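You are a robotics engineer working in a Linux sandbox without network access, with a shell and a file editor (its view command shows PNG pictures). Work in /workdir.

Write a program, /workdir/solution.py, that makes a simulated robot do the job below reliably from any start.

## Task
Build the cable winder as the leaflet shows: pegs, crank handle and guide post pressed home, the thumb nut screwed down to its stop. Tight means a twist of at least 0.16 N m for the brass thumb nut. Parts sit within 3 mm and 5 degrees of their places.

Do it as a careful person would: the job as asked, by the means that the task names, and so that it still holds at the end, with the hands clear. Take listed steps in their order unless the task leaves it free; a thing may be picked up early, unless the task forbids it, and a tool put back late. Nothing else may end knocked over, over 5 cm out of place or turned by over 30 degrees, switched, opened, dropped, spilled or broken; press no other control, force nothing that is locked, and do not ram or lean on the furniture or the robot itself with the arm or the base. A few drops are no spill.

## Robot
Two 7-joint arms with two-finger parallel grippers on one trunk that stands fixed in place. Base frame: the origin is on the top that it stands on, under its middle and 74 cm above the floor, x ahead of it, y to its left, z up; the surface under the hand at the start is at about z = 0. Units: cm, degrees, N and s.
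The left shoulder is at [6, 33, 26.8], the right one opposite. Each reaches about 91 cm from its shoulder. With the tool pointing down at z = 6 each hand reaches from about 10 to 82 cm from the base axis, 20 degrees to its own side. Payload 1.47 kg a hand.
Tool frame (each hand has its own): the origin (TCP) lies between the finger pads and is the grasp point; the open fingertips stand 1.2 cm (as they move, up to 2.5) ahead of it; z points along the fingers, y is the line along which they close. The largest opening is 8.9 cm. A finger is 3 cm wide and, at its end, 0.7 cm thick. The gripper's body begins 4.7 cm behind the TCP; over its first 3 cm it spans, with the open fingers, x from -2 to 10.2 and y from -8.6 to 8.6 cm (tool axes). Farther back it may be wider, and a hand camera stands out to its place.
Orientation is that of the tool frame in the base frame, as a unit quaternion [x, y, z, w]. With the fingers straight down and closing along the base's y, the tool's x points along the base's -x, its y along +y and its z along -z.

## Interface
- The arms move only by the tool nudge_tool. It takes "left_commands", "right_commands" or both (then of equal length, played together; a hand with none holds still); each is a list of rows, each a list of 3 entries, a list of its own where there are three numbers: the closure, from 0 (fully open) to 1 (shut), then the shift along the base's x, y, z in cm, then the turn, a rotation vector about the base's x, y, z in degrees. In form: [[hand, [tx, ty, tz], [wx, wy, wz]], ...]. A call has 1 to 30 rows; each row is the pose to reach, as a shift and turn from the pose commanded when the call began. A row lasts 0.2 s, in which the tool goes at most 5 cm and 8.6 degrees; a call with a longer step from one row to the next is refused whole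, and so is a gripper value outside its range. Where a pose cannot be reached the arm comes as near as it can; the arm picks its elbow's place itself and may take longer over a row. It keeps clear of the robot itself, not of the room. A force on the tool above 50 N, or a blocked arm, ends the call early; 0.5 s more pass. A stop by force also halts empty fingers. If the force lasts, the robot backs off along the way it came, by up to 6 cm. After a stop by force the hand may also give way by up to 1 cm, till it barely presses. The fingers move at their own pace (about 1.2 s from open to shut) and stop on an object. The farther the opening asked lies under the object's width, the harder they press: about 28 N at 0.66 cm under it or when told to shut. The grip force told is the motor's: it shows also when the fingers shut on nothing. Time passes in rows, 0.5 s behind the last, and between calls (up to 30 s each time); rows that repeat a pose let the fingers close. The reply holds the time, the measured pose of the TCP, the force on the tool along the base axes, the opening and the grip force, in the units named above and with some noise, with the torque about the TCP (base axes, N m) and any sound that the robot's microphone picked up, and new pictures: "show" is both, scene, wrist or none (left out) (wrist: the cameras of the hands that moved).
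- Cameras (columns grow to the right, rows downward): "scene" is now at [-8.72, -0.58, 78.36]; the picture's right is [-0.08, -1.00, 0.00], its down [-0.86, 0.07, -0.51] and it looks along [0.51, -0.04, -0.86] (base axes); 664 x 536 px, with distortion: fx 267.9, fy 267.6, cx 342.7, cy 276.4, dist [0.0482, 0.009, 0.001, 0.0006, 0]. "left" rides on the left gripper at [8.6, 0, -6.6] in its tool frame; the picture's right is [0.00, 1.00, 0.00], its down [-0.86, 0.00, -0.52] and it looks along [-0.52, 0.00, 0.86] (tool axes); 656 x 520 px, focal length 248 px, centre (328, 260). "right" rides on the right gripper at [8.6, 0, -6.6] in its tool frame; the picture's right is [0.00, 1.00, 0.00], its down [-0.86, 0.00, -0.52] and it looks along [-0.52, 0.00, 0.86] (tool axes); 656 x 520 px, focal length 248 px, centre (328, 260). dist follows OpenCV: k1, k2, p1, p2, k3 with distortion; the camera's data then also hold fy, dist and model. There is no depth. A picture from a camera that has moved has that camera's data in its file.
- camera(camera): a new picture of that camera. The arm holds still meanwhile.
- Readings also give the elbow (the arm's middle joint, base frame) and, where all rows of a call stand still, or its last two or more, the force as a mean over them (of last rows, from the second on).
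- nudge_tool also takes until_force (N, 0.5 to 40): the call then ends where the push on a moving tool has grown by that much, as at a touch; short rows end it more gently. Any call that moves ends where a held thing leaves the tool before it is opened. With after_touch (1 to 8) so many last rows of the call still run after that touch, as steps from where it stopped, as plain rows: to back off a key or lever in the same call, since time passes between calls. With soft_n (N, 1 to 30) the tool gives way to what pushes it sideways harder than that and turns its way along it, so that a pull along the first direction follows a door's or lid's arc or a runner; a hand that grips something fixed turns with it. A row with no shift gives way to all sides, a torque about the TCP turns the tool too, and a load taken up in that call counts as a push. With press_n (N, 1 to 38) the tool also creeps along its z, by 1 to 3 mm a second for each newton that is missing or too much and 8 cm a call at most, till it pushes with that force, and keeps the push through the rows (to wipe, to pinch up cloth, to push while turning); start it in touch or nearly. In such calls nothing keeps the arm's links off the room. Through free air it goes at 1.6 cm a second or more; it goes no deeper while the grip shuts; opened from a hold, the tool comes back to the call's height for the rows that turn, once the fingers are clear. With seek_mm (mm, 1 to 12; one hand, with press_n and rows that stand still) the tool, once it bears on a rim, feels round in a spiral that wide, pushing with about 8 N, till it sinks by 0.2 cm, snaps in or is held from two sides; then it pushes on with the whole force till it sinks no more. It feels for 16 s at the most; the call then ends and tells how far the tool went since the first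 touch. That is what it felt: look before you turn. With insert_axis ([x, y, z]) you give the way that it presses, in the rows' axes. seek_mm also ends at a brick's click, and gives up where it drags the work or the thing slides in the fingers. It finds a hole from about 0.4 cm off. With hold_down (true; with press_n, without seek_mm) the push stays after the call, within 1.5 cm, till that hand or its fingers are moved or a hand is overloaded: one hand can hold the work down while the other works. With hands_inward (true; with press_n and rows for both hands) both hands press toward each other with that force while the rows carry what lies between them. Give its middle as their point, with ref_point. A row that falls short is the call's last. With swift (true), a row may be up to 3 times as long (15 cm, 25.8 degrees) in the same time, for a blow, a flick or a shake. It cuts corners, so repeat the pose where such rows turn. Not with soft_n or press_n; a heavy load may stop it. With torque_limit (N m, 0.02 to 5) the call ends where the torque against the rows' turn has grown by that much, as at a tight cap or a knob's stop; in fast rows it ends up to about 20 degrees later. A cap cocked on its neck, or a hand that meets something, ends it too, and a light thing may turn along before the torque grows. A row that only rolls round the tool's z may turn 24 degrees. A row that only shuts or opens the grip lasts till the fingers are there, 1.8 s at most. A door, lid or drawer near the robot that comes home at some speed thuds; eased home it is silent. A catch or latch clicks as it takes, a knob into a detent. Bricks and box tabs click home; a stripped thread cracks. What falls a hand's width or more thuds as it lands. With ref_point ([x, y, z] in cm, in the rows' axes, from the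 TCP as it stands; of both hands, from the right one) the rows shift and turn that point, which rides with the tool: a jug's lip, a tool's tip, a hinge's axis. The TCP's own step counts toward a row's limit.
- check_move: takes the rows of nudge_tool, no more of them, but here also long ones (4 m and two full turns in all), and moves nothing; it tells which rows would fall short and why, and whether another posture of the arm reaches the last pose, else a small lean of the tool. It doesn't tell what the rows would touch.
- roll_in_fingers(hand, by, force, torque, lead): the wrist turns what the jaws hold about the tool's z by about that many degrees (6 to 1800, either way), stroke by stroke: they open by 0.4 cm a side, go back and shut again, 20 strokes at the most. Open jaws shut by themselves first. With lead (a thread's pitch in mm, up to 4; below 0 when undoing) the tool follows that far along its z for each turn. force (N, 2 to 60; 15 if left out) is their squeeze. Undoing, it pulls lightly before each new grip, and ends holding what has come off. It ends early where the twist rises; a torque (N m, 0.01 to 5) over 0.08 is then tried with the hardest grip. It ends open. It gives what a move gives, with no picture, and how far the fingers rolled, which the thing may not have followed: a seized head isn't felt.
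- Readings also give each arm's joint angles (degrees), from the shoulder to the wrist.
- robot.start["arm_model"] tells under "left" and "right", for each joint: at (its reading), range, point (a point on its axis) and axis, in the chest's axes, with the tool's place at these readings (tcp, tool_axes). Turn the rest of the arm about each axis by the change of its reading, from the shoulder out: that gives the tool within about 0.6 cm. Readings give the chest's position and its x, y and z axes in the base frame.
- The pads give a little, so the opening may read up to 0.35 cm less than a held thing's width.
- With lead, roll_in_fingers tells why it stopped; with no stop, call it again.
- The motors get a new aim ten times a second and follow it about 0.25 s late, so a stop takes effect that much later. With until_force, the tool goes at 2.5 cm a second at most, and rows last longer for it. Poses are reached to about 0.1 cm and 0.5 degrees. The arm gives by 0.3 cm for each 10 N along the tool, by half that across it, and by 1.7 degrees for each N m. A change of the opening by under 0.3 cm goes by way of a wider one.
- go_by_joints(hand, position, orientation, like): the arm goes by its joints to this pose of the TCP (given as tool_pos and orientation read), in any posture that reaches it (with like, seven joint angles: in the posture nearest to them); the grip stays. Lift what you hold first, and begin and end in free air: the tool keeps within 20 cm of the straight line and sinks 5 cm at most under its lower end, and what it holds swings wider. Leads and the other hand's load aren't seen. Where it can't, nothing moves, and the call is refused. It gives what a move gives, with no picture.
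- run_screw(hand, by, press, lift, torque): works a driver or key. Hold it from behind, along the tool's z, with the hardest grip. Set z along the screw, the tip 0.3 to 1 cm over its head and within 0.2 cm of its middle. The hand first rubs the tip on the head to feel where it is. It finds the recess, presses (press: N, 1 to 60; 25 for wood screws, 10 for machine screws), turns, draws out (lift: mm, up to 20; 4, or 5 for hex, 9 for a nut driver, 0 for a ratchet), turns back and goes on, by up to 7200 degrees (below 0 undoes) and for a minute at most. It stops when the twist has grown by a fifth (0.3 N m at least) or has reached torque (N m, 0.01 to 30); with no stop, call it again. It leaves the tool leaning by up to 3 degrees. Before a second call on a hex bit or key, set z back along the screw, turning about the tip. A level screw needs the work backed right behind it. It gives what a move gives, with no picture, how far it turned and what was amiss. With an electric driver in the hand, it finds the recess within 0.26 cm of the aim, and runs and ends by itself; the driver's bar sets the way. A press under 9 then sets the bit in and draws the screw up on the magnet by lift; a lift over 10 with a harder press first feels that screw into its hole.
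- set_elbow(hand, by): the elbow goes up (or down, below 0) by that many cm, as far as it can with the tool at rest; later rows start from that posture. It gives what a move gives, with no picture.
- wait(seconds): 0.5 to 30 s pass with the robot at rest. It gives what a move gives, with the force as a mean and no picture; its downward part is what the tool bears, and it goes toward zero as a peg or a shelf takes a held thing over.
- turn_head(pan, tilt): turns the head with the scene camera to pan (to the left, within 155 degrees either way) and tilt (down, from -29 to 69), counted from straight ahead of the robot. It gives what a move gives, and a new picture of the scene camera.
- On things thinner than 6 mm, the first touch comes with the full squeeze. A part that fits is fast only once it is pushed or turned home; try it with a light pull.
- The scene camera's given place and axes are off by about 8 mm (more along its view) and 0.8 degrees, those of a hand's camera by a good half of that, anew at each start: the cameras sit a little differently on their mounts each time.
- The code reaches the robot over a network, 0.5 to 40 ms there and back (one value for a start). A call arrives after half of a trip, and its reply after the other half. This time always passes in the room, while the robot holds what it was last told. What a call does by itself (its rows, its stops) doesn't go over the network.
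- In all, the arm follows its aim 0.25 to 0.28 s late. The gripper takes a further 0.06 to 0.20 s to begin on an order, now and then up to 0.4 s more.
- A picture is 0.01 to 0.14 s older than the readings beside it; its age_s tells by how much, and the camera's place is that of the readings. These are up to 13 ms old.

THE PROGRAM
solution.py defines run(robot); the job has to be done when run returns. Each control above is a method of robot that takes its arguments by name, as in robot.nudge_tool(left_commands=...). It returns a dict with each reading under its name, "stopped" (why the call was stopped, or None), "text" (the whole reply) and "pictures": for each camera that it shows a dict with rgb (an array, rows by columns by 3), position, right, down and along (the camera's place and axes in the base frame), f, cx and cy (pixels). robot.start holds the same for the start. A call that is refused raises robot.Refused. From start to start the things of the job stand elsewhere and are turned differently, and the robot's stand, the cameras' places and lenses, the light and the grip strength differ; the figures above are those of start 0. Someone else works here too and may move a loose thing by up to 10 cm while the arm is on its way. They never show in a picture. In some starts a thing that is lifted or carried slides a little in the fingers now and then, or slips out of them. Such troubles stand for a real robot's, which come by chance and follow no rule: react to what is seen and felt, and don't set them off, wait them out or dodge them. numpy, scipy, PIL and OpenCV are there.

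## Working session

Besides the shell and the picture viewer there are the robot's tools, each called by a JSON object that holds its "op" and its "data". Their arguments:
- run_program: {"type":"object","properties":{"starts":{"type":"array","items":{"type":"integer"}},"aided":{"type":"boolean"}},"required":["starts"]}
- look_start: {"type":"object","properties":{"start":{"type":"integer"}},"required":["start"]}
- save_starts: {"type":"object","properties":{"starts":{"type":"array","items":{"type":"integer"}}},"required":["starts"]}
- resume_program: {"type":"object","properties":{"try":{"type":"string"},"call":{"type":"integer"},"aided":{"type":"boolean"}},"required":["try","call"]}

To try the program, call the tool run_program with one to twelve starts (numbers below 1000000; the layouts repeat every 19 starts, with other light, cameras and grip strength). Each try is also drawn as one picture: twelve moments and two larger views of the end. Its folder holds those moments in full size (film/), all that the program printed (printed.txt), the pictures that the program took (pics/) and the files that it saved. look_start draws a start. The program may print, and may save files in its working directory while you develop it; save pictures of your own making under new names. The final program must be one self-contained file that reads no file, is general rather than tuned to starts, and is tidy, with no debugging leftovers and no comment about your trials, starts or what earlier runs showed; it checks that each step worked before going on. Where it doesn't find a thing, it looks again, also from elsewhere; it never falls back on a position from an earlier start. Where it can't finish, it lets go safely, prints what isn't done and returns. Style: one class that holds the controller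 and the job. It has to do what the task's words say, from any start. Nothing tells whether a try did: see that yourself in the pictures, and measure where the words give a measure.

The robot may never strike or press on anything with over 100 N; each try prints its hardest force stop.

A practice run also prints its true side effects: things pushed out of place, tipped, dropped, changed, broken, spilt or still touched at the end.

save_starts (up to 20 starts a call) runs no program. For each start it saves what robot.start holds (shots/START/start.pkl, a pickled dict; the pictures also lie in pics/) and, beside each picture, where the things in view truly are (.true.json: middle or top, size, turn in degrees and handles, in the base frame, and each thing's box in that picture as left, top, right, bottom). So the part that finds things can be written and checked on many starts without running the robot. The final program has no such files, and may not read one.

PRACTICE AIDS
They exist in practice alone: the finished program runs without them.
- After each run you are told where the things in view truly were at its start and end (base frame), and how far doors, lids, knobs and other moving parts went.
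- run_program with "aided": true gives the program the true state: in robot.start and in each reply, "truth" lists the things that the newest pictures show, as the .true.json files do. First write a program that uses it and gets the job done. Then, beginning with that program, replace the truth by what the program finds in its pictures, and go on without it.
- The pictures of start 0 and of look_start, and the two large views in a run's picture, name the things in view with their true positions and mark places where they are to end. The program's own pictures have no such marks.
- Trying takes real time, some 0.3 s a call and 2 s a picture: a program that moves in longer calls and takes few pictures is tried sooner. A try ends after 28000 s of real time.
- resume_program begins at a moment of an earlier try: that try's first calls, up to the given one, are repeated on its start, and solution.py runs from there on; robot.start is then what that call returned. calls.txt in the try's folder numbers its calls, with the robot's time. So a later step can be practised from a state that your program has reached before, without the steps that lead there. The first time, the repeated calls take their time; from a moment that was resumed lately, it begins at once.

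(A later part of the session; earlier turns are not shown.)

View /workdir/v/a.png

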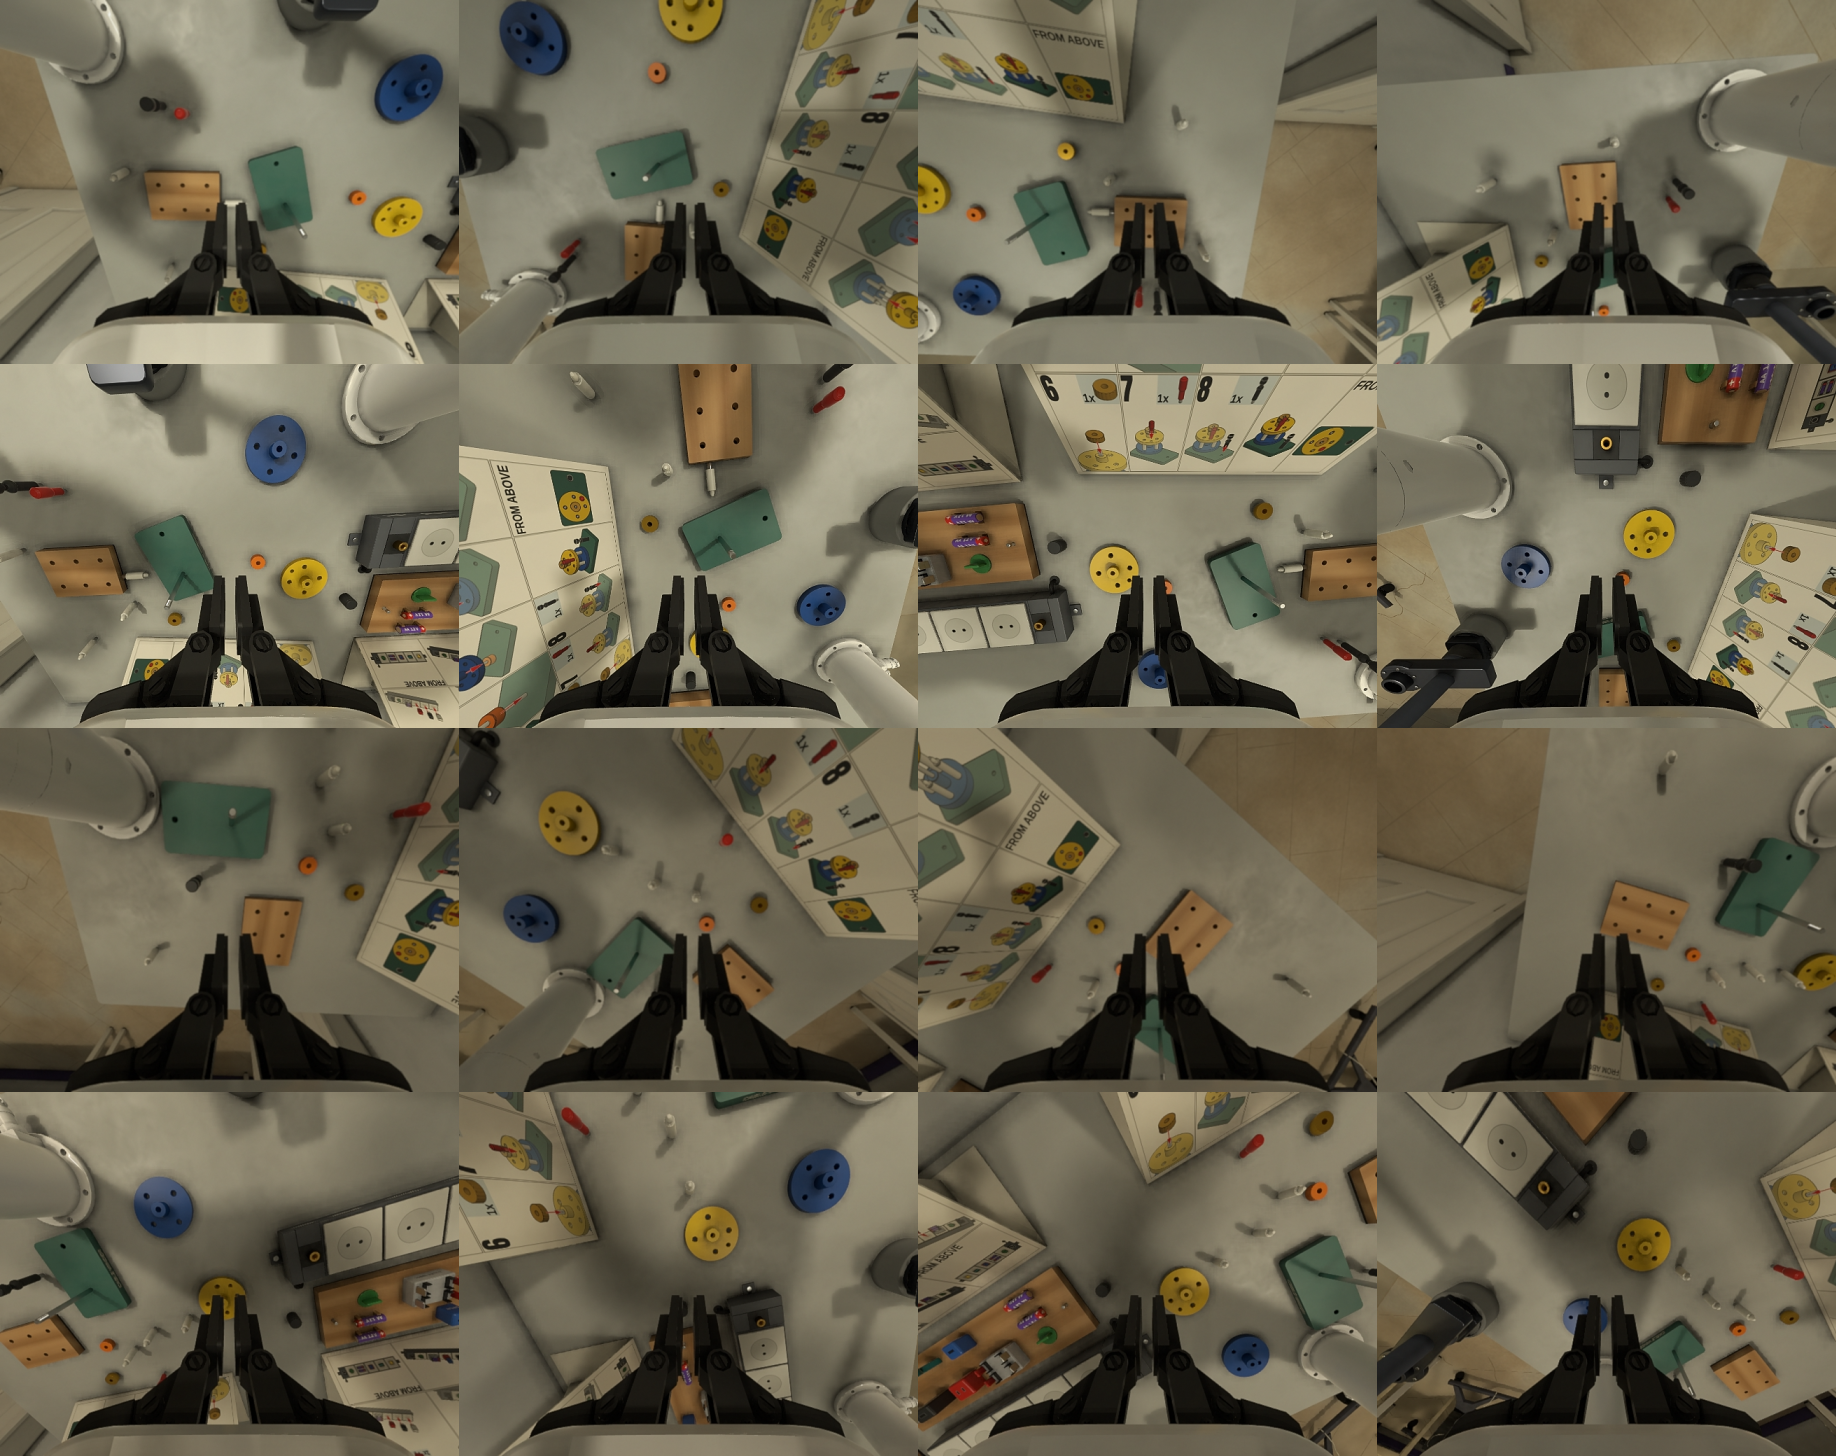

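```bash
cd /workdir; ls -la . src runs; cat src/p1_vision.py
```

```text
.:
total 64
drwxr-xr-x  8 agent agent 4096 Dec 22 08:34 .
drwxr-xr-x 22 root  root  4096 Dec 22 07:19 ..
-rw-r--r--  1 agent agent  770 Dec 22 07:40 cams.py
-rw-r--r--  1 agent agent  511 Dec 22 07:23 lst.py
drwxr-xr-x  2 agent agent 4096 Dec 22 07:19 pics
drwxr-xr-x 14 agent agent 4096 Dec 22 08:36 runs
drwxr-xr-x 21 agent agent 4096 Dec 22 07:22 shots
-rw-r--r--  1 agent agent 2127 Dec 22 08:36 solution.py
drwxr-xr-x  3 agent agent 4096 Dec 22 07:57 src
drwxr-xr-x  3 agent agent 4096 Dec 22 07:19 start0
-rw-r--r--  1 agent agent 1178 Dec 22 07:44 t1.py
-rw-r--r--  1 agent agent 1773 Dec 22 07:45 t2.py
-rw-r--r--  1 agent agent 1791 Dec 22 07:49 t3.py
-rw-r--r--  1 agent agent  896 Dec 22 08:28 t4.py
-rw-r--r--  1 agent agent 1053 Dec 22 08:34 t5.py
drwxr-xr-x  2 agent agent 4096 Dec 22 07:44 v

runs:
total 56
drwxr-xr-x 14 agent agent 4096 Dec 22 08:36 .
drwxr-xr-x  8 agent agent 4096 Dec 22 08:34 ..
drwxr-xr-x  4 agent agent 4096 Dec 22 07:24 002_start0
drwxr-xr-x  4 agent agent 4096 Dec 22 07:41 003_start0
drwxr-xr-x  4 agent agent 4096 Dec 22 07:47 004_start0
drwxr-xr-x  4 agent agent 4096 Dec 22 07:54 005_start0
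drwxr-xr-x  4 agent agent 4096 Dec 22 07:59 006_start0
drwxr-xr-x  4 agent agent 4096 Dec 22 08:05 007_start0
drwxr-xr-x  4 agent agent 4096 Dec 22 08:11 008_start0
drwxr-xr-x  4 agent agent 4096 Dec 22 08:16 009_start0
drwxr-xr-x  4 agent agent 4096 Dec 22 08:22 010_start0
drwxr-xr-x  4 agent agent 4096 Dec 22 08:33 011_start0
drwxr-xr-x  4 agent agent 4096 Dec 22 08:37 012_start17
drwxr-xr-x  4 agent agent 4096 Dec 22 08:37 012_start5

src:
total 48
drwxr-xr-x 3 agent agent  4096 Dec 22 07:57 .
drwxr-xr-x 8 agent agent  4096 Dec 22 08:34 ..
drwxr-xr-x 2 agent agent  4096 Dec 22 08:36 __pycache__
-rw-r--r-- 1 agent agent  3742 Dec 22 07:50 devbase.py
-rw-r--r-- 1 agent agent  2886 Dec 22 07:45 dims.py
-rw-r--r-- 1 agent agent 16716 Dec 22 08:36 p1_vision.py
-rw-r--r-- 1 agent agent  2662 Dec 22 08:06 probe.py
-rw-r--r-- 1 agent agent  1663 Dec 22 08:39 rl.py
"""Build the cable winder: ring, blue disc, four pegs, yellow disc, nut, handle, post.

Lengths are in cm, angles in degrees and forces in N.  Every part is found by fitting its
outline to the hand cameras' pictures, and the same fit calibrates those cameras.
"""
from itertools import product
from types import SimpleNamespace as Record

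import cv2
import numpy as np
from scipy.spatial.transform import Rotation

# ---------------------------------------------------------------------------- the parts

# Turned outlines as (radius, height), from the underside round to the top.
PROFILE = {
    "peg": [(0, 0), (.37, 0), (.37, 1.0), (.7, 1.0), (.7, 4.26), (.39, 4.26), (.39, 4.86), (.16, 5.28), (0, 5.28)],
    "handle": [(0, 0), (.34, 0), (.34, .97), (.59, .97), (.59, 2.55), (.79, 3.15), (.79, 4.96), (.43, 5.3), (0, 5.3)],
    "post": [(0, 0), (.36, 0), (.36, 1.13), (.69, 1.13), (.69, 4.2), (.89, 4.4), (.89, 4.55), (.45, 5.2), (.45, 5.5),
             (.89, 6.0), (.89, 6.91), (.71, 7.1), (0, 7.1)],
    "ring": [(.42, 0), (1.38, 0), (1.38, 1.18), (.42, 1.18)],
    "nut": [(.43, 0), (.8, 0), (.8, .35), (1.46, .35), (1.46, 1.41), (.43, 1.41)],
    "blue": [(.43, 0), (4.59, 0), (4.59, 1.19), (1.1, 1.19), (1.1, 3.2), (.43, 3.2)],
    "yellow": [(.43, 0), (4.6, 0), (4.6, 1.01), (1.1, 1.01), (1.1, 2.45), (.43, 2.45)],
    "foot": [(0, 1.62), (.39, 1.62), (.39, 11.35), (.2, 11.6), (0, 11.6)],
}
# Plates as (lowest x, highest x, half width, height, corner radius); the foot's origin is its axle.
PLATE = {"foot": (-5.35, 10.27, 4.81, 1.62, .8), "block": (-6.8, 6.8, 5.0, 1.8, .05)}
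# Holes as (x, y, height of the mouth, radius).
PEG_HOLES = [(3, 0), (0, 3), (-3, 0), (0, -3)]
HOLES = {
    "blue": [(x, y, 1.11, .42) for x, y in PEG_HOLES],
    "yellow": [(x, y, .97, .45) for x, y in PEG_HOLES] + [(2.44, -2.44, .97, .38)],
    "foot": [(8.5, 0, 1.54, .43)],
    "block": [(x, y, 1.8, .45) for x in (-4.4, 0, 4.4) for y in (-2.6, 2.6)],
}
UP = np.array([0., 0., 1.])
SHOULDER = {"left": np.array([6, 33, 26.8]), "right": np.array([6, -33, 26.8])}


# ---------------------------------------------------------------------------- geometry

def turn(vector):
    """The rotation matrix of a rotation vector in degrees."""
    return Rotation.from_rotvec(np.asarray(vector, float), degrees=True).as_matrix()


def turn_between(start, end):
    """The rotation vector, in base axes and degrees, that takes one attitude to another."""
    return Rotation.from_matrix(end @ start.T).as_rotvec(degrees=True)


def unit(vector):
    return vector / np.maximum(np.linalg.norm(vector, axis=-1, keepdims=True), 1e-9)


def bearing(vector):
    return np.degrees(np.arctan2(vector[1], vector[0]))


def wrap(angle, period=360):
    return (angle + period / 2) % period - period / 2


def body(kind, pos, rot=None):
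    return Record(kind=kind, pos=np.array(pos, float), rot=np.eye(3) if rot is None else rot)


def inside(thing, points):
    """Which points lie within a body."""
    x, y, z = np.moveaxis((points - thing.pos) @ thing.rot, -1, 0)
    within = np.zeros(x.shape, bool)
    if thing.kind in PROFILE:
        radii, heights = np.array(PROFILE[thing.kind][1:-1]).T
        limit = np.interp(z, heights + 1e-6 * np.arange(len(heights)), radii, 0, 0)
        within |= (np.hypot(x, y) < limit) & (np.hypot(x, y) >= PROFILE[thing.kind][0][0])
    if thing.kind in PLATE:
        low, high, half, top, corner = PLATE[thing.kind]
        along = np.maximum(np.abs(x - (low + high) / 2) - (high - low) / 2 + corner, 0)
        within |= (np.hypot(along, np.maximum(np.abs(y) - half + corner, 0)) < corner) & (z > 0) & (z < top)
    return within


def circle(x, y, z, radius, count):
    """Points on a level circle, their tangents and their outward directions."""
    angle = (np.arange(count) + .5) * 2 * np.pi / count
    outward = np.stack([np.cos(angle), np.sin(angle), 0 * angle], 1)
    return np.array([x, y, z]) + radius * outward, np.cross(UP, outward), outward


def turned_edges(profile, eye):
    """The outline and the sharp rims of a turned shape, as (points, tangents, outward) triples."""
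    corners = np.array(profile, float)
    steps = np.diff(corners, axis=0)
    normals = unit(np.stack([steps[:, 1], -steps[:, 0]], 1))
    reach, toward = np.hypot(eye[0], eye[1]), np.arctan2(eye[1], eye[0])
    edges = []
    for (radius, z), step, (out, up) in zip(corners, steps, normals):
        cosine = (radius - up * (eye[2] - z) / out) / max(reach, 1e-6) if out > .3 else 2
        if abs(cosine) < .97:
            count = max(1, round(np.hypot(*step) / .2))
            for angle in toward + np.arccos(cosine) * np.array([-1, 1]):
                plane = np.array([[np.cos(angle), np.sin(angle), 0], UP])
                points = ([radius, z] + np.outer((np.arange(count) + .5) / count, step)) @ plane
                edges.append((points, np.tile(unit(step) @ plane, (count, 1)), np.tile([out, up] @ plane, (count, 1))))
    for (radius, z), below, above in zip(corners[1:], normals, normals[1:]):
        if below[0] * above[1] - below[1] * above[0] > .05:
            points, tangents, outward = circle(0, 0, z, radius, int(12 + 20 * radius))
            faces = [n[0] * outward + n[1] * UP for n in (below, above)]
            front = [np.sum(face * (eye - points), 1) > 0 for face in faces]
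            keep = (front[0] | front[1]) if below @ above < .3 else (front[0] ^ front[1])
            edges.append((points[keep], tangents[keep], unit(faces[0] + faces[1])[keep]))
    bore, top = corners[-1]
    if bore > 0 and eye[2] > top:
        edges.append(circle(0, 0, top, bore, 16)[:2] + (np.tile(UP, (16, 1)),))
    return edges


def plate_edges(plate):
    low, high, half, top, corner = plate
    ends = np.array([[low, -half, top], [high, -half, top], [high, half, top], [low, half, top]])
    edges = []
    for start, end in zip(ends, np.roll(ends, -1, 0)):
        along = unit(end - start)
        points = start + np.outer(np.arange(corner + .2, np.linalg.norm(end - start) - corner, .4), along)
        edges.append((points, np.tile(along, (len(points), 1)), np.tile(unit(np.cross(along, UP) + UP), (len(points), 1))))
    return edges


def model_edges(kind, eye):
    """The edges that a part shows to an eye, all in the part's own frame."""
    edges = turned_edges(PROFILE[kind], eye) if kind in PROFILE else []
    if kind in PLATE:
        edges += plate_edges(PLATE[kind])
    for x, y, z, radius in HOLES.get(kind, []):
        edges.append(circle(x, y, z, radius, 16)[:2] + (np.tile(5 * UP, (16, 1)),))
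    return [np.concatenate(column) for column in zip(*edges)]


# ---------------------------------------------------------------------------- the gripper

def fingertip(opening):
    """How far the fingertips stand ahead of the TCP."""
    return float(np.interp(opening, [0, 1.3, 2.2, 3.6, 5, 6.2, 7.5, 8.9], [2.48, 2.56, 2.56, 2.5, 2.34, 2.12, 1.78, 1.28]))


def gripper_boxes(opening):
    """Fingers, links, housing, wrist and camera as (low corner, high corner) in the tool frame."""
    tip, half = fingertip(opening), opening / 2
    side = [((-1.5, half, tip - 2.2), (1.5, half + .75, tip)),
            ((-1.55, half, tip - 3.8), (1.55, half + 1.3, tip - 2.2)),
            ((-1.7, min(half, 2.5), -4.7), (1.7, half + 2.9, tip - 3.8)),
            ((-1.7, half + 1, -9), (1.7, 5.8 + .6 * half, -3))]
    mirrored = [((lo[0], -hi[1], lo[2]), (hi[0], -lo[1], hi[2])) for lo, hi in side]
    return np.array(side + mirrored + [((-2, -5, -9), (2, 5, -4.7)), ((-3.8, -5.5, -28), (3.6, 5.5, -6.2)),
                                       ((-5.7, -2.5, -28), (4.5, 2.5, -7)), ((3.6, -2.2, -11), (10.3, 2.2, -6))])


def attitude(heading, tilt=0):
    """The tool pointing down with its camera toward a heading; a tilt above 0 raises the camera."""
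    return turn([0, 0, heading]) @ turn([0, -tilt, 0]) @ np.diag([1., -1., -1.])


def heading_of(rot):
    return bearing(rot[:, 1]) + 90


def polar(hand, pose):
    """A pose as radius and bearing from the shoulder, height, and the camera's swing away from that bearing."""
    offset = pose[0] - SHOULDER[hand]
    return np.array([np.hypot(*offset[:2]), bearing(offset), pose[0][2], wrap(heading_of(pose[1]) - bearing(offset))])


def arc(hand, start, end):
    """Poses that lead round the shoulder to an end pose, so that the wrist never winds through its stop."""
    first, last = polar(hand, start), polar(hand, end)
    leans = [turn([0, 0, -heading_of(rot)]) @ rot for _, rot in (start, end)]
    count = int(1 + np.max(np.abs(last - first) / [60, 30, 60, 60]))
    poses = []
    for share in np.arange(1, count) / count:
        radius, angle, height, swing = first + share * (last - first)
        x, y, _ = SHOULDER[hand] + turn([0, 0, angle])[:, 0] * radius
        rot = turn([0, 0, angle + swing]) @ turn(share * turn_between(*leans)) @ leans[0]
        poses.append((np.array([min(x, max(start[0][0], end[0][0], 36)), y, height]), rot))
    return poses + [end]


def subdivide(poses, length, angle):
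    """The poses after the first, with others between them so that no step is longer than given."""
    steps = []
    for (start, start_rot), (end, end_rot) in zip(poses, poses[1:]):
        twist = turn_between(start_rot, end_rot)
        count = int(1 + max(np.linalg.norm(end - start) / length, np.linalg.norm(twist) / angle))
        steps += [(start + share * (end - start), turn(share * twist) @ start_rot)
                  for share in np.arange(1, count + 1) / count]
    return steps


# ---------------------------------------------------------------------------- pictures

def pixels(view, local):
    """The pixels of points given in a camera's own axes."""
    flat = local[..., :2] / np.maximum(local[..., 2:], .5)
    if view.dist is not None:
        square = np.sum(flat ** 2, -1, keepdims=True)
        flat = flat * (1 + view.dist[0] * square + view.dist[1] * square ** 2)
    return flat * view.focal + view.centre


def project(view, points):
    return pixels(view, (points - view.eye) @ view.axes)


def on_level(view, spots, height):
    """Where the rays through some pixels meet a level plane."""
    matrix = np.array([[view.focal[0], 0, view.centre[0]], [0, view.focal[1], view.centre[1]], [0, 0, 1]])
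    flat = cv2.undistortPoints(np.array(spots, float).reshape(-1, 1, 2), matrix, view.dist)[:, 0]
    rays = np.column_stack([flat, np.ones(len(flat))]) @ view.axes.T
    return view.eye + rays * (height - view.eye[2]) / np.minimum(rays[:, 2:], -1e-3)


def sample(image, spots):
    """An image's values at fractional pixels."""
    flat = spots.reshape(-1, 2).astype(np.float32)
    padded = np.pad(flat, ((0, -len(flat) % 1024 + 1024), (0, 0))).reshape(-1, 1024, 2)
    values = cv2.remap(image, padded, None, cv2.INTER_LINEAR, borderMode=cv2.BORDER_REPLICATE)
    return values.reshape(-1, *image.shape[2:])[:len(flat)].reshape(spots.shape[:-1] + image.shape[2:])


def in_sight(view, points, blockers=()):
    """Which points are in a picture, hidden neither by its own gripper nor by the given bodies."""
    spots = project(view, points)
    seen = ((points - view.eye) @ view.axes[:, 2] > 2) & np.all((spots > 4) & (spots < view.size - 5), 1)
    if view.hand:
        eye = (view.eye - view.tool_pos) @ view.tool_rot
        rays = (points - view.eye) @ view.tool_rot + 1e-9
        hits = (gripper_boxes(view.opening + .16)[:-1, :, None] - eye) / rays
        enter, leave = hits.min(1).max(-1), hits.max(1).min(-1)
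        seen &= ~np.any((enter < leave) & (enter < 1) & (leave > 0), 0)
    steps = np.concatenate([np.arange(.08, 2, .12), np.arange(2, 14, .3)])
    path = points[:, None] + unit(view.eye - points)[:, None] * steps[:, None]
    for thing in blockers:
        seen &= ~inside(thing, path).any(1)
    return seen


def visible_edges(view, thing, others=()):
    """A body's edge points in its own frame, with their pixels and their normals in the picture."""
    points, tangents, outward = model_edges(thing.kind, (view.eye - thing.pos) @ thing.rot)
    world = thing.pos + points @ thing.rot.T
    seen = in_sight(view, world + .04 * outward @ thing.rot.T, [thing, *others])
    spots = project(view, world[seen])
    along = unit(project(view, world[seen] + .01 * tangents[seen] @ thing.rot.T) - spots)
    return points[seen], spots, along[:, ::-1] * [1, -1]


def match_edges(view, spots, normals, reach):
    """For each model point, the offset along its normal to the likeliest edge, and its contrast."""
    offsets = np.arange(-reach - 1.5, reach + 1.51, .5)
    lines = spots[:, None] + normals[:, None] * offsets[:, None]
    colours = sum(sample(view.image, lines + side * normals[:, None, ::-1] * [1, -1]) for side in (-1, 0, 1)) / 3
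    change = np.linalg.norm(colours[:, 2:] - colours[:, :-2], axis=-1)
    contrast = change / (np.linalg.norm(colours[:, 1:-1], axis=-1) + 40)
    middle, offsets = change[:, 1:-1], offsets[2:-2]
    peaks = (middle >= change[:, :-2]) & (middle >= change[:, 2:])
    merit = peaks * np.sqrt(contrast[:, 1:-1]) * np.exp(-.5 * (offsets / reach) ** 2)
    best, rows = merit.argmax(1), np.arange(len(spots))
    before, peak, after = (change[rows, best + i] for i in range(3))
    shift = np.clip(.5 * (before - after) / np.minimum(before - 2 * peak + after, -1e-6), -.5, .5)
    return offsets[best] + .5 * shift, contrast[rows, best + 1] * peaks[rows, best]


def fit(scene, spread, reaches=(5, 3, 2, 1.5), others=()):
    """Fit parameters so that model edges lie on the pictures' edges.

    scene(x) lists (view, body) pairs; spread is how far each parameter is expected to be from 0.
    The result holds x, its standard errors, and for each pair the share of edge points found.
    """
    spread = np.array(spread, float)
    x = np.zeros(len(spread))
    for reach in reaches:
        targets = []
        for view, thing in scene(x):
            points, spots, normals = visible_edges(view, thing, others)
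            offsets, contrast = match_edges(view, spots, normals, reach)
            targets.append((points, normals, np.sum(spots * normals, 1) + offsets, contrast))

        def misses(x):
            return np.concatenate([np.sum(project(view, thing.pos + points @ thing.rot.T) * normals, 1) - aim
                                   for (view, thing), (points, normals, aim, _) in zip(scene(x), targets)])

        contrast = np.concatenate([target[3] for target in targets])
        miss = misses(x)
        slopes = np.stack([(misses(x + 1e-3 * axis) - miss) / 1e-3 for axis in np.eye(len(x))], 1)
        step = np.zeros(len(x))
        for width in np.geomspace(reach, max(.35, reach / 6), 6):
            weights = np.clip(contrast / .04, 0, 1) ** 2 / (1 + ((miss + slopes @ step) / width) ** 2) ** 2
            normal = slopes.T @ (slopes * weights[:, None]) + np.diag(spread ** -2)
            step = -np.linalg.solve(normal, slopes.T @ (weights * miss) + x / spread ** 2)
        x = x + step
    found = (np.abs(miss + slopes @ step) < .8) * np.clip(contrast / .02 - .5, 0, 1)
    shares = np.split(found, np.cumsum([len(target[0]) for target in targets])[:-1])
    return Record(x=x, error=np.sqrt(np.diag(np.linalg.inv(normal))), counts=np.array([len(s) for s in shares]),
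                  shares=np.array([s.sum() / max(len(s), 1) for s in shares]), share=found.sum() / max(len(found), 1))


def mounted(view, correction):
    """A hand camera's view with a correction (shift and turn, in the tool's axes) of its mount."""
    return Record(**{**vars(view), "eye": view.tool_pos + view.tool_rot @ (view.mount + correction[:3]),
                     "axes": turn(view.tool_rot @ correction[3:]) @ view.given_axes})


def make_view(reply, name, mount=None):
    picture = reply["pictures"][name]
    axes = np.array([picture["right"], picture["down"], picture["along"]], float).T
    view = Record(hand=None, rgb=picture["rgb"], eye=np.array(picture["position"], float), axes=axes, given_axes=axes,
                  image=cv2.GaussianBlur(picture["rgb"].astype(np.float32), (0, 0), .6),
                  focal=np.array([picture["f"], picture.get("fy", picture["f"])], float),
                  centre=np.array([picture["cx"], picture["cy"]], float) - .5,
                  size=np.array(picture["rgb"].shape[1::-1]),
                  dist=np.array(picture["dist"], float) if "dist" in picture else None)
    if name != "scene":
        view.hand, view.opening = name, reply[name + "_grip_width"]
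        view.tool_pos = np.array(reply[name + "_tool_pos"], float)
        view.tool_rot = Rotation.from_quat(reply[name + "_orientation"]).as_matrix()
        view.mount = (view.eye - view.tool_pos) @ view.tool_rot if mount is None else mount
    return view
```

```bash
cd /workdir; cat solution.py; cat src/devbase.py; cat src/rl.py; cat src/probe.py
```

```text
import sys; sys.path.insert(0,'/workdir/src')
from devbase import Rec
from p1_vision import *
class W:
    def __init__(self, robot):
        self.robot=Rec(robot); self.reply=robot.start; self.closure={'left':.93,'right':.93}
    def pose(self, hand):
        return np.array(self.reply[hand+'_tool_pos']), Rotation.from_quat(self.reply[hand+'_orientation']).as_matrix()
    def rows(self, hand, poses):
        start, start_rot = self.pose(hand)
        rows, twist = [], np.zeros(3)
        for pos, rot in poses:
            short = turn_between(start_rot, rot)
            twist = short + 360 * unit(short) * round((twist - short) @ unit(short) / 360)
            rows.append([self.closure[hand], (pos - start).tolist(), twist.tolist()])
        return {hand + "_commands": rows}
    def move(self, hand, poses, pace=4.2, **o):
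        steps=subdivide([self.pose(hand)]+poses,pace,6.5)
        for i in range(0,len(steps),20):
            self.reply=self.robot.nudge_tool(**self.rows(hand,steps[i:i+20]),**o)
            if self.reply['stopped'] or 'reach' in self.reply['text']: print('!!',self.reply['stopped'],[l for l in self.reply['text'].split('\n') if 'reach' in l])
    def go(self,hand,pose):
        P=arc(hand,self.pose(hand),pose)
        t=self.robot.check_move(**self.rows(hand,P))['text']
        if 'every row' not in t: print(hand,pose[0],t[:150]); return False
        self.move(hand,P); return True
def st(hand,pos,swing,tilt):
    pos=np.array(pos,float); return pos,attitude(bearing(pos-SHOULDER[hand])+swing,tilt)
def run(robot):
    w=W(robot)
    Y=[t for t in robot.start['truth'] if t['name']=='winder foot'][0]['centre'][1]
    w.robot.camera(camera='scene')
    w.go('left',st('left',[30,56,30],0,0))
    for hand,s in (('right',-1),('left',1)):
        for x,dy,swing,tilt in ((24,10,-130,10),(38,0,-50,15),(40,18,20,20),(28,26,110,10)):
            y=s*max(s*Y+dy,-10)
            if w.go(hand,st(hand,[x,y,23],s*swing,tilt)):
                w.move(hand,[w.pose(hand)],show='wrist')
        w.go(hand,st(hand,[30,s*56,30],0,0))
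    w.robot.camera(camera='scene')
    print(w.reply['clock'])
import numpy as np, os, sys, pickle, time
from scipy.spatial.transform import Rotation as Rot
DOWN=Rot.from_quat([0,1,0,0])
def ori(yaw=0,tilt=0):
    # tilt>0: camera up
    return Rot.from_euler('z',yaw,degrees=True)*DOWN*Rot.from_euler('y',tilt,degrees=True)
class Rec:
    def __init__(s,robot):
        s._r=robot; s.start=robot.start; s.Refused=robot.Refused; s._n=0
        s._f=open('log.pkl','wb'); pickle.dump(('start',{},robot.start),s._f)
    def __getattr__(s,name):
        f=getattr(s._r,name)
        def g(*a,**k):
            r=f(*a,**k); s._n+=1
            pickle.dump((name,k,r),s._f); s._f.flush()
            return r
        return g
class B:
    def __init__(s,robot):
        s.r=Rec(robot); s.last=robot.start; s.g={'left':0,'right':0}
        s.cmd={h:s.pose(h) for h in s.g}
    def pose(s,h):
        return np.array(s.last[h+'_tool_pos']),Rot.from_quat(s.last[h+'_orientation'])
    def go(s,h,p=None,R=None,g=None,show=None,step=4,hold=0,d=None,**k):
        p0,R0=s.cmd[h]
        R=R0 if R is None else R
        if d is not None: p=p0+d
        p=p0 if p is None else np.array(p,float)
        if g is not None: s.g[h]=g
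        d=p-p0; w=np.degrees((R*R0.inv()).as_rotvec())
        n=int(max(1,np.ceil(np.linalg.norm(d)/step),np.ceil(np.linalg.norm(w)/8)))
        rows=[[s.g[h],(d*i/n).tolist(),(w*i/n).tolist()] for i in range(1,n+1)]
        rows+=[rows[-1]]*hold
        if show: k['show']=show
        s.last=s.r.nudge_tool(**{h+'_commands':rows},**k)
        s.cmd[h]=(p,R)
        L=s.last
        if L['stopped'] or 'press_n' in k or 'soft_n' in k: s.cmd[h]=s.pose(h)
        print(s.r._n,h,np.round(p,2),L[h+'_tool_pos'],'F',L[h+'_wrist_force'],'T',L[h+'_wrist_torque'],'w',L[h+'_grip_width'],L[h+'_grip_force'],L['stopped'] or '',s.extra(L))
        return L
    def extra(s,L):
        return ' | '.join(l for l in L['text'].split('\n') if not l.startswith(('left_','right_','chest','head pan','clock','left joints','right joints')))
    def check(s,h,poses):
        p0,R0=s.cmd[h]
        rows=[[s.g[h],(np.array(p)-p0).tolist(),np.degrees((R*R0.inv()).as_rotvec()).tolist()] for p,R in poses]
        return s.r.check_move(**{h+'_commands':rows})
def tr(L,name,near=None):
    T=[t for t in L.get('truth',[]) if name in t['name']]
    if near is not None: T.sort(key=lambda t:np.linalg.norm(np.array(t['centre'])-near))
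    return (T[0]['centre'],T[0]['yaw'],T[0]['tilt']) if T else None
def settle(b,h,p,n=4):
    for i in range(n):
        e=np.array(p)-b.pose(h)[0]
        if np.abs(e).max()<.025: break
        b.go(h,d=e,hold=1)
SH={'left':np.array([6,33.]),'right':np.array([6,-33.])}; SIDE={'left':1,'right':-1}
def polar(h,p):
    d=np.array(p[:2])-SH[h]; return np.hypot(*d),np.degrees(np.arctan2(d[1],d[0]))
def path(b,h,p,rel,tilt,n=8,zt=22):
    p0,R0=b.pose(h); r0,a0=polar(h,p0); r1,a1=polar(h,p)
    y=R0.as_matrix()[:,1]; yaw0=np.degrees(np.arctan2(y[1],y[0]))-90
    t0=np.degrees(np.arcsin(R0.as_matrix()[2,0]))
    est=SIDE[h]*(180+b.last[h+'_joint angles'][6]); rel0=est+(yaw0-a0-est+180)%360-180
    out=[]
    for s in np.arange(1,n+1)/n:
        r,a=r0+s*(r1-r0),a0+s*(a1-a0)
        out.append((np.r_[SH[h]+r*np.array([np.cos(np.radians(a)),np.sin(np.radians(a))]),p0[2]+s*(max(zt,p[2])-p0[2])],ori(a+rel0+s*(SIDE[h]*rel-rel0),t0+s*(tilt-t0))))
    out.append((np.array(p,float),out[-1][1]))
    return out
def rows_of(b,h,poses):
    p0,R0=b.pose(h)
    return [[b.g[h],(np.array(p)-p0).tolist(),np.degrees((R*R0.inv()).as_rotvec()).tolist()] for p,R in poses]
def travel(b,h,p,rel,tilt=0,show=None,zt=22):
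    P=path(b,h,p,rel,tilt,6,zt)
    for q,R in P[:-1]:
        b.cmd[h]=b.pose(h); b.go(h,q,R)
    b.cmd[h]=b.pose(h); return b.go(h,*P[-1],show=show,hold=1)
import pickle, numpy as np, glob
from scipy.spatial.transform import Rotation as Rot
def load(run,start='*'):
    f=open(glob.glob(f'/workdir/runs/{int(run):03d}_start{start}/log.pkl')[0],'rb'); L=[]
    while True:
        try: L.append(pickle.load(f))
        except Exception: break
    return L
import cv2
def sheet(ims,path,cols=3,scale=1):
    ims=[cv2.resize(im,None,fx=scale,fy=scale,interpolation=cv2.INTER_CUBIC if scale>1 else cv2.INTER_AREA) if scale!=1 else im for im in ims]
    h=max(i.shape[0] for i in ims); w=max(i.shape[1] for i in ims)
    W=np.zeros((h*((len(ims)+cols-1)//cols),w*cols,3),np.uint8)
    for i,im in enumerate(ims): W[h*(i//cols):h*(i//cols)+im.shape[0],w*(i%cols):w*(i%cols)+im.shape[1]]=im
    cv2.imwrite(path,W[:,:,::-1])
def pic(L,i,h=None):
    P=L[i][2]['pictures']; return P[h] if h else list(P.values())[0]
def overlay(V,view,things,half=None,at=None,zoom=4,others=()):
    im=(255*(view.rgb/255.)**0.75).astype(np.uint8)
    if at is None:
        t=things[0]; h=max(z for r,z in V.PROFILE.get(t.kind,[(0,1)]))
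        at=V.project(view,(t.pos+t.rot[:,2]*h/2)[None])[0]
    if half is None:
        s=V.visible_edges(view,things[0])[1]
        if len(s): at=(s.min(0)+s.max(0))/2; half=int(np.max(s.max(0)-s.min(0))/2+12)
        else: half=50
    N=480; z=N/(2*half)
    M=np.array([[z,0,N/2-z*at[0]],[0,z,N/2-z*at[1]]])
    out=cv2.warpAffine(im,M,(N,N),flags=cv2.INTER_CUBIC)
    for t in things:
        for s in V.visible_edges(view,t,others)[1]:
            q=M@[s[0],s[1],1]; cv2.circle(out,(int(q[0]*16),int(q[1]*16)),20,(255,0,255) if t.kind not in('handle',) else (0,255,0),-1,cv2.LINE_AA,4)
    return out
import sys; sys.path.insert(0,'/workdir/src')
from devbase import *
import p1_vision as V
CORR={'right':np.array([.25,.19,-.62,.21,-.01,-.03]),'left':np.array([.28,-.21,-.58,-.05,.01,-.32])}
M=np.array([8.64,0,-6.6])
def view(b,h):
    b.last=dict(b.last); r=b.r.camera(camera=h); b.last.update(r)
    return V.mounted(V.make_view(b.last,h,M),CORR[h])
def refine(v,t,others=(),yaw=False,z=1e-3):
    f=lambda x:V.body(t.kind,t.pos+x[:3],V.turn([0,0,x[3]])@t.rot)
    r=V.fit(lambda x:[(v,f(x))],[.3,.3,z,3 if yaw else 1e-3],(8,5,3,2,1.5),others)
    o=f(r.x); print('fit',t.kind,np.round(o.pos,2),'yaw',round(np.degrees(np.arctan2(o.rot[1,0],o.rot[0,0])),1),'d',np.round(r.x,2),'share',round(r.share,2),r.counts)
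    return o
def inhand(v,rel,others=(),yaw=False):
    def f(x): return V.body(rel.kind,v.tool_pos+v.tool_rot@(rel.pos+x[:3]),v.tool_rot@V.turn(x[3:])@rel.rot)
    r=V.fit(lambda x:[(v,f(x))],[.1,.1,.05,.5,1.5,2 if yaw else 1e-3],(5,3,2,1.5),others)
    print('inhand',rel.kind,np.round(r.x,2),'pos',np.round(rel.pos+r.x[:3],2),'share',round(r.share,2),r.counts)
    return V.body(rel.kind,rel.pos+r.x[:3],V.turn(r.x[3:])@rel.rot)
def mv(b,h,p=None,R=None,**k):
    b.cmd[h]=b.pose(h); return b.go(h,p,R,**k)
def fine(b,h,p,R,n=4):
    for i in range(n):
        q,Q=b.pose(h)
        if np.abs(np.array(p)-q).max()<.03 and np.degrees((R*Q.inv()).magnitude())<.3: break
        mv(b,h,p,R,hold=1)
def relfor(h,p,yaw): return (SIDE[h]*(yaw-polar(h,p)[1]))%360
def pick(b,h,t,zt,width,rel,opening=None,yaw=False):
    b.g[h]=1-(opening or width+2)/8.9
    travel(b,h,[t.pos[0],t.pos[1],zt+7],rel,zt=19)
    t=refine(view(b,h),t,yaw=yaw); R=ori(polar(h,t.pos)[1]+SIDE[h]*rel)
    fine(b,h,t.pos+[0,0,zt+4],R,2)
    mv(b,h,t.pos+[0,0,zt],R,step=1,until_force=8); fine(b,h,t.pos+[0,0,zt],R)
    mv(b,h,g=1-(width-.8)/8.9,hold=3)
    q,Q=b.pose(h); Q=Q.as_matrix()
    rel=V.body(t.kind,(t.pos-q)@Q,Q.T@t.rot); print('expected',np.round(rel.pos,2))
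    mv(b,h,d=[0,0,3],step=1.5,hold=1)
    return inhand(view(b,h),rel,yaw=yaw)
def toolfor(rel,pos,R): return pos-R.as_matrix()@rel.pos
def level(rel,R):
    a=R.as_matrix()@rel.rot[:,2]; c=np.cross(a,[0,0,1.]); return Rot.from_rotvec(c)*R
def show(b,*names):
    b.last=dict(b.last); b.last.update(b.r.camera(camera='scene'))
    for t in b.last['truth']:
        if any(n in t['name'] for n in names): print('  T',t['name'],t['centre'],t['yaw'],t['tilt'],t['foot_top_z'])
def lower(b,h,p,R,hs=(1.2,.8,.5,.3,.15)):
    for z in hs:
        q,Q=b.pose(h); t=np.array(p)+[0,0,z]; t[:2]=q[:2]+.8*(t[:2]-q[:2])
        mv(b,h,t,R if z>.6 else Q,hold=1); print('    lateral',np.round((b.pose(h)[0]-p)[:2],2))
```

View /workdir/start0/pics/000_scene.png

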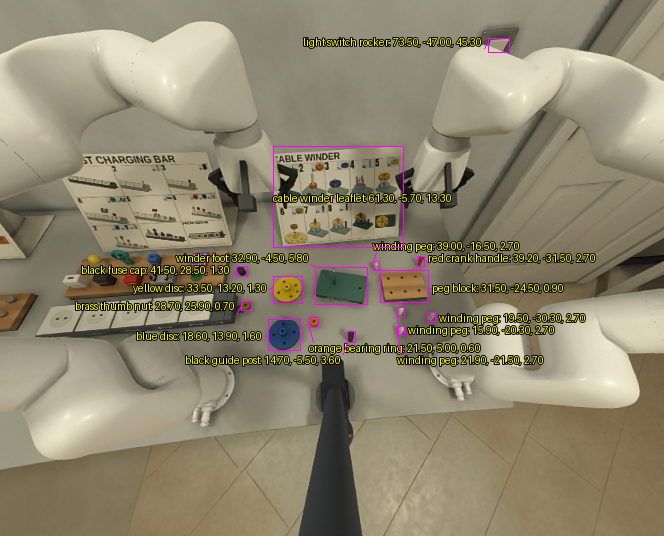

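```bash
cd /workdir; cat shots/0/pics/*scene*.true.json | head -c 5000; ls shots/0/pics; cat lst.py; ls v | head -80
```

```text
{"time_s": 0.0, "things": [{"name": "winder foot", "centre": [32.9, -4.5, 5.8], "size": [15.6, 9.6, 11.6], "yaw": -105.0, "tilt": 0, "foot_top_z": [0.0, 11.6], "box": [315, 267, 367, 304]}, {"name": "orange bearing ring", "centre": [21.5, 5.0, 0.6], "size": [2.8, 2.7, 1.2], "yaw": -130.0, "tilt": 0, "foot_top_z": [0.0, 1.2], "box": [309, 317, 318, 327]}, {"name": "blue disc", "centre": [18.6, 13.9, 1.6], "size": [9.2, 9.2, 3.2], "yaw": 94.0, "tilt": 0, "foot_top_z": [0.0, 3.2], "box": [268, 319, 300, 350]}, {"name": "yellow disc", "centre": [33.5, 13.2, 1.3], "size": [9.2, 9.2, 2.5], "yaw": -67.0, "tilt": 0, "foot_top_z": [0.0, 2.5], "box": [273, 276, 302, 303]}, {"name": "winding peg", "centre": [15.9, -20.3, 2.7], "size": [1.4, 1.4, 5.3], "yaw": 177.0, "tilt": 0, "foot_top_z": [0.0, 5.3], "box": [397, 326, 404, 335]}, {"name": "winding peg", "centre": [39.0, -16.5, 2.7], "size": [1.4, 1.4, 5.3], "yaw": 4.0, "tilt": 0, "foot_top_z": [0.0, 5.3], "box": [373, 261, 379, 270]}, {"name": "winding peg", "centre": [21.9, -21.5, 2.7], "size": [1.4, 1.4, 5.3], "yaw": -85.0, "tilt": 0, "foot_top_z": [0.0, 5.3], "box": [397, 307, 404, 316]}, {"name": "winding peg", "centre": [19.5, -30.3, 2.7], "size": [1.4, 1.4, 5.3], "yaw": 29.0, "tilt": 0, "foot_top_z": [0.0, 5.3], "box": [427, 312, 435, 321]}, {"name": "brass thumb nut", "centre": [28.7, 25.9, 0.7], "size": [3.0, 2.9, 1.4], "yaw": 137.0, "tilt": 0, "foot_top_z": [0.0, 1.4], "box": [241, 301, 251, 310]}, {"name": "red crank handle", "centre": [39.2, -31.5, 2.7], "size": [1.6, 1.6, 5.3], "yaw": 130.0, "tilt": 0, "foot_top_z": [0.0, 5.3], "box": [417, 256, 424, 266]}, {"name": "black guide post", "centre":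 [14.7, -5.5, 3.6], "size": [1.8, 1.8, 7.1], "yaw": 97.0, "tilt": 0, "foot_top_z": [0.0, 7.1], "box": [347, 331, 355, 342]}, {"name": "peg block", "centre": [31.5, -24.5, 0.9], "size": [13.6, 10.0, 1.8], "yaw": -90.0, "tilt": 0, "foot_top_z": [0.0, 1.8], "box": [380, 270, 428, 302]}, {"name": "cable winder leaflet", "centre": [61.3, -5.7, 13.3], "size": [42.0, 19.3, 26.5], "yaw": -89.0, "tilt": 0, "foot_top_z": [0.0, 26.5], "box": [273, 146, 403, 247]}, {"name": "black fuse cap", "centre": [41.5, 28.5, 1.3], "size": [2.4, 2.4, 2.6], "yaw": 90.0, "tilt": 0, "foot_top_z": [0.0, 2.6], "box": [236, 266, 247, 276]}, {"name": "ceramic fuse", "centre": [42.8, 35.5, 2.0], "size": [0.6, 0.6, 3.2], "yaw": 90.0, "tilt": 0, "foot_top_z": [0.4, 3.6]}, {"name": "light switch rocker", "centre": [73.5, -47.0, 45.3], "handles": [[73.6, -47.0, 43.3]], "moves": "turns", "axis": [0.0, -1.0, 0.0], "pivot": [73.6, -47.0, 45.3], "now": 7.0, "shut_open": [-7.0, 7.0], "box": [488, 38, 509, 52]}]}000_left.json
000_left.png
000_left.true.json
000_right.json
000_right.png
000_right.true.json
000_scene.json
000_scene.png
000_scene.true.json
import json,pickle
for s in range(19):
    d=pickle.load(open(f'shots/{s}/start.pkl','rb'))
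    print('---',s,d['left_tool_pos'],d['right_tool_pos'],d['head pan, tilt'],d['chest position'],d['pictures']['scene']['position'])
    T={}
    for c in ['scene','left','right']:
        for t in json.load(open(f'shots/{s}/pics/000_{c}.true.json'))['things']:
            T[(t['name'],tuple(t['centre']))]=t
    for k,t in T.items():
        print('  ',t['name'],t['centre'],t.get('size'),t.get('yaw'),t.get('tilt'))
a.png
b.png
cal0.pkl
sc0.png
sc1.png
sc2.png
sc3.png
```

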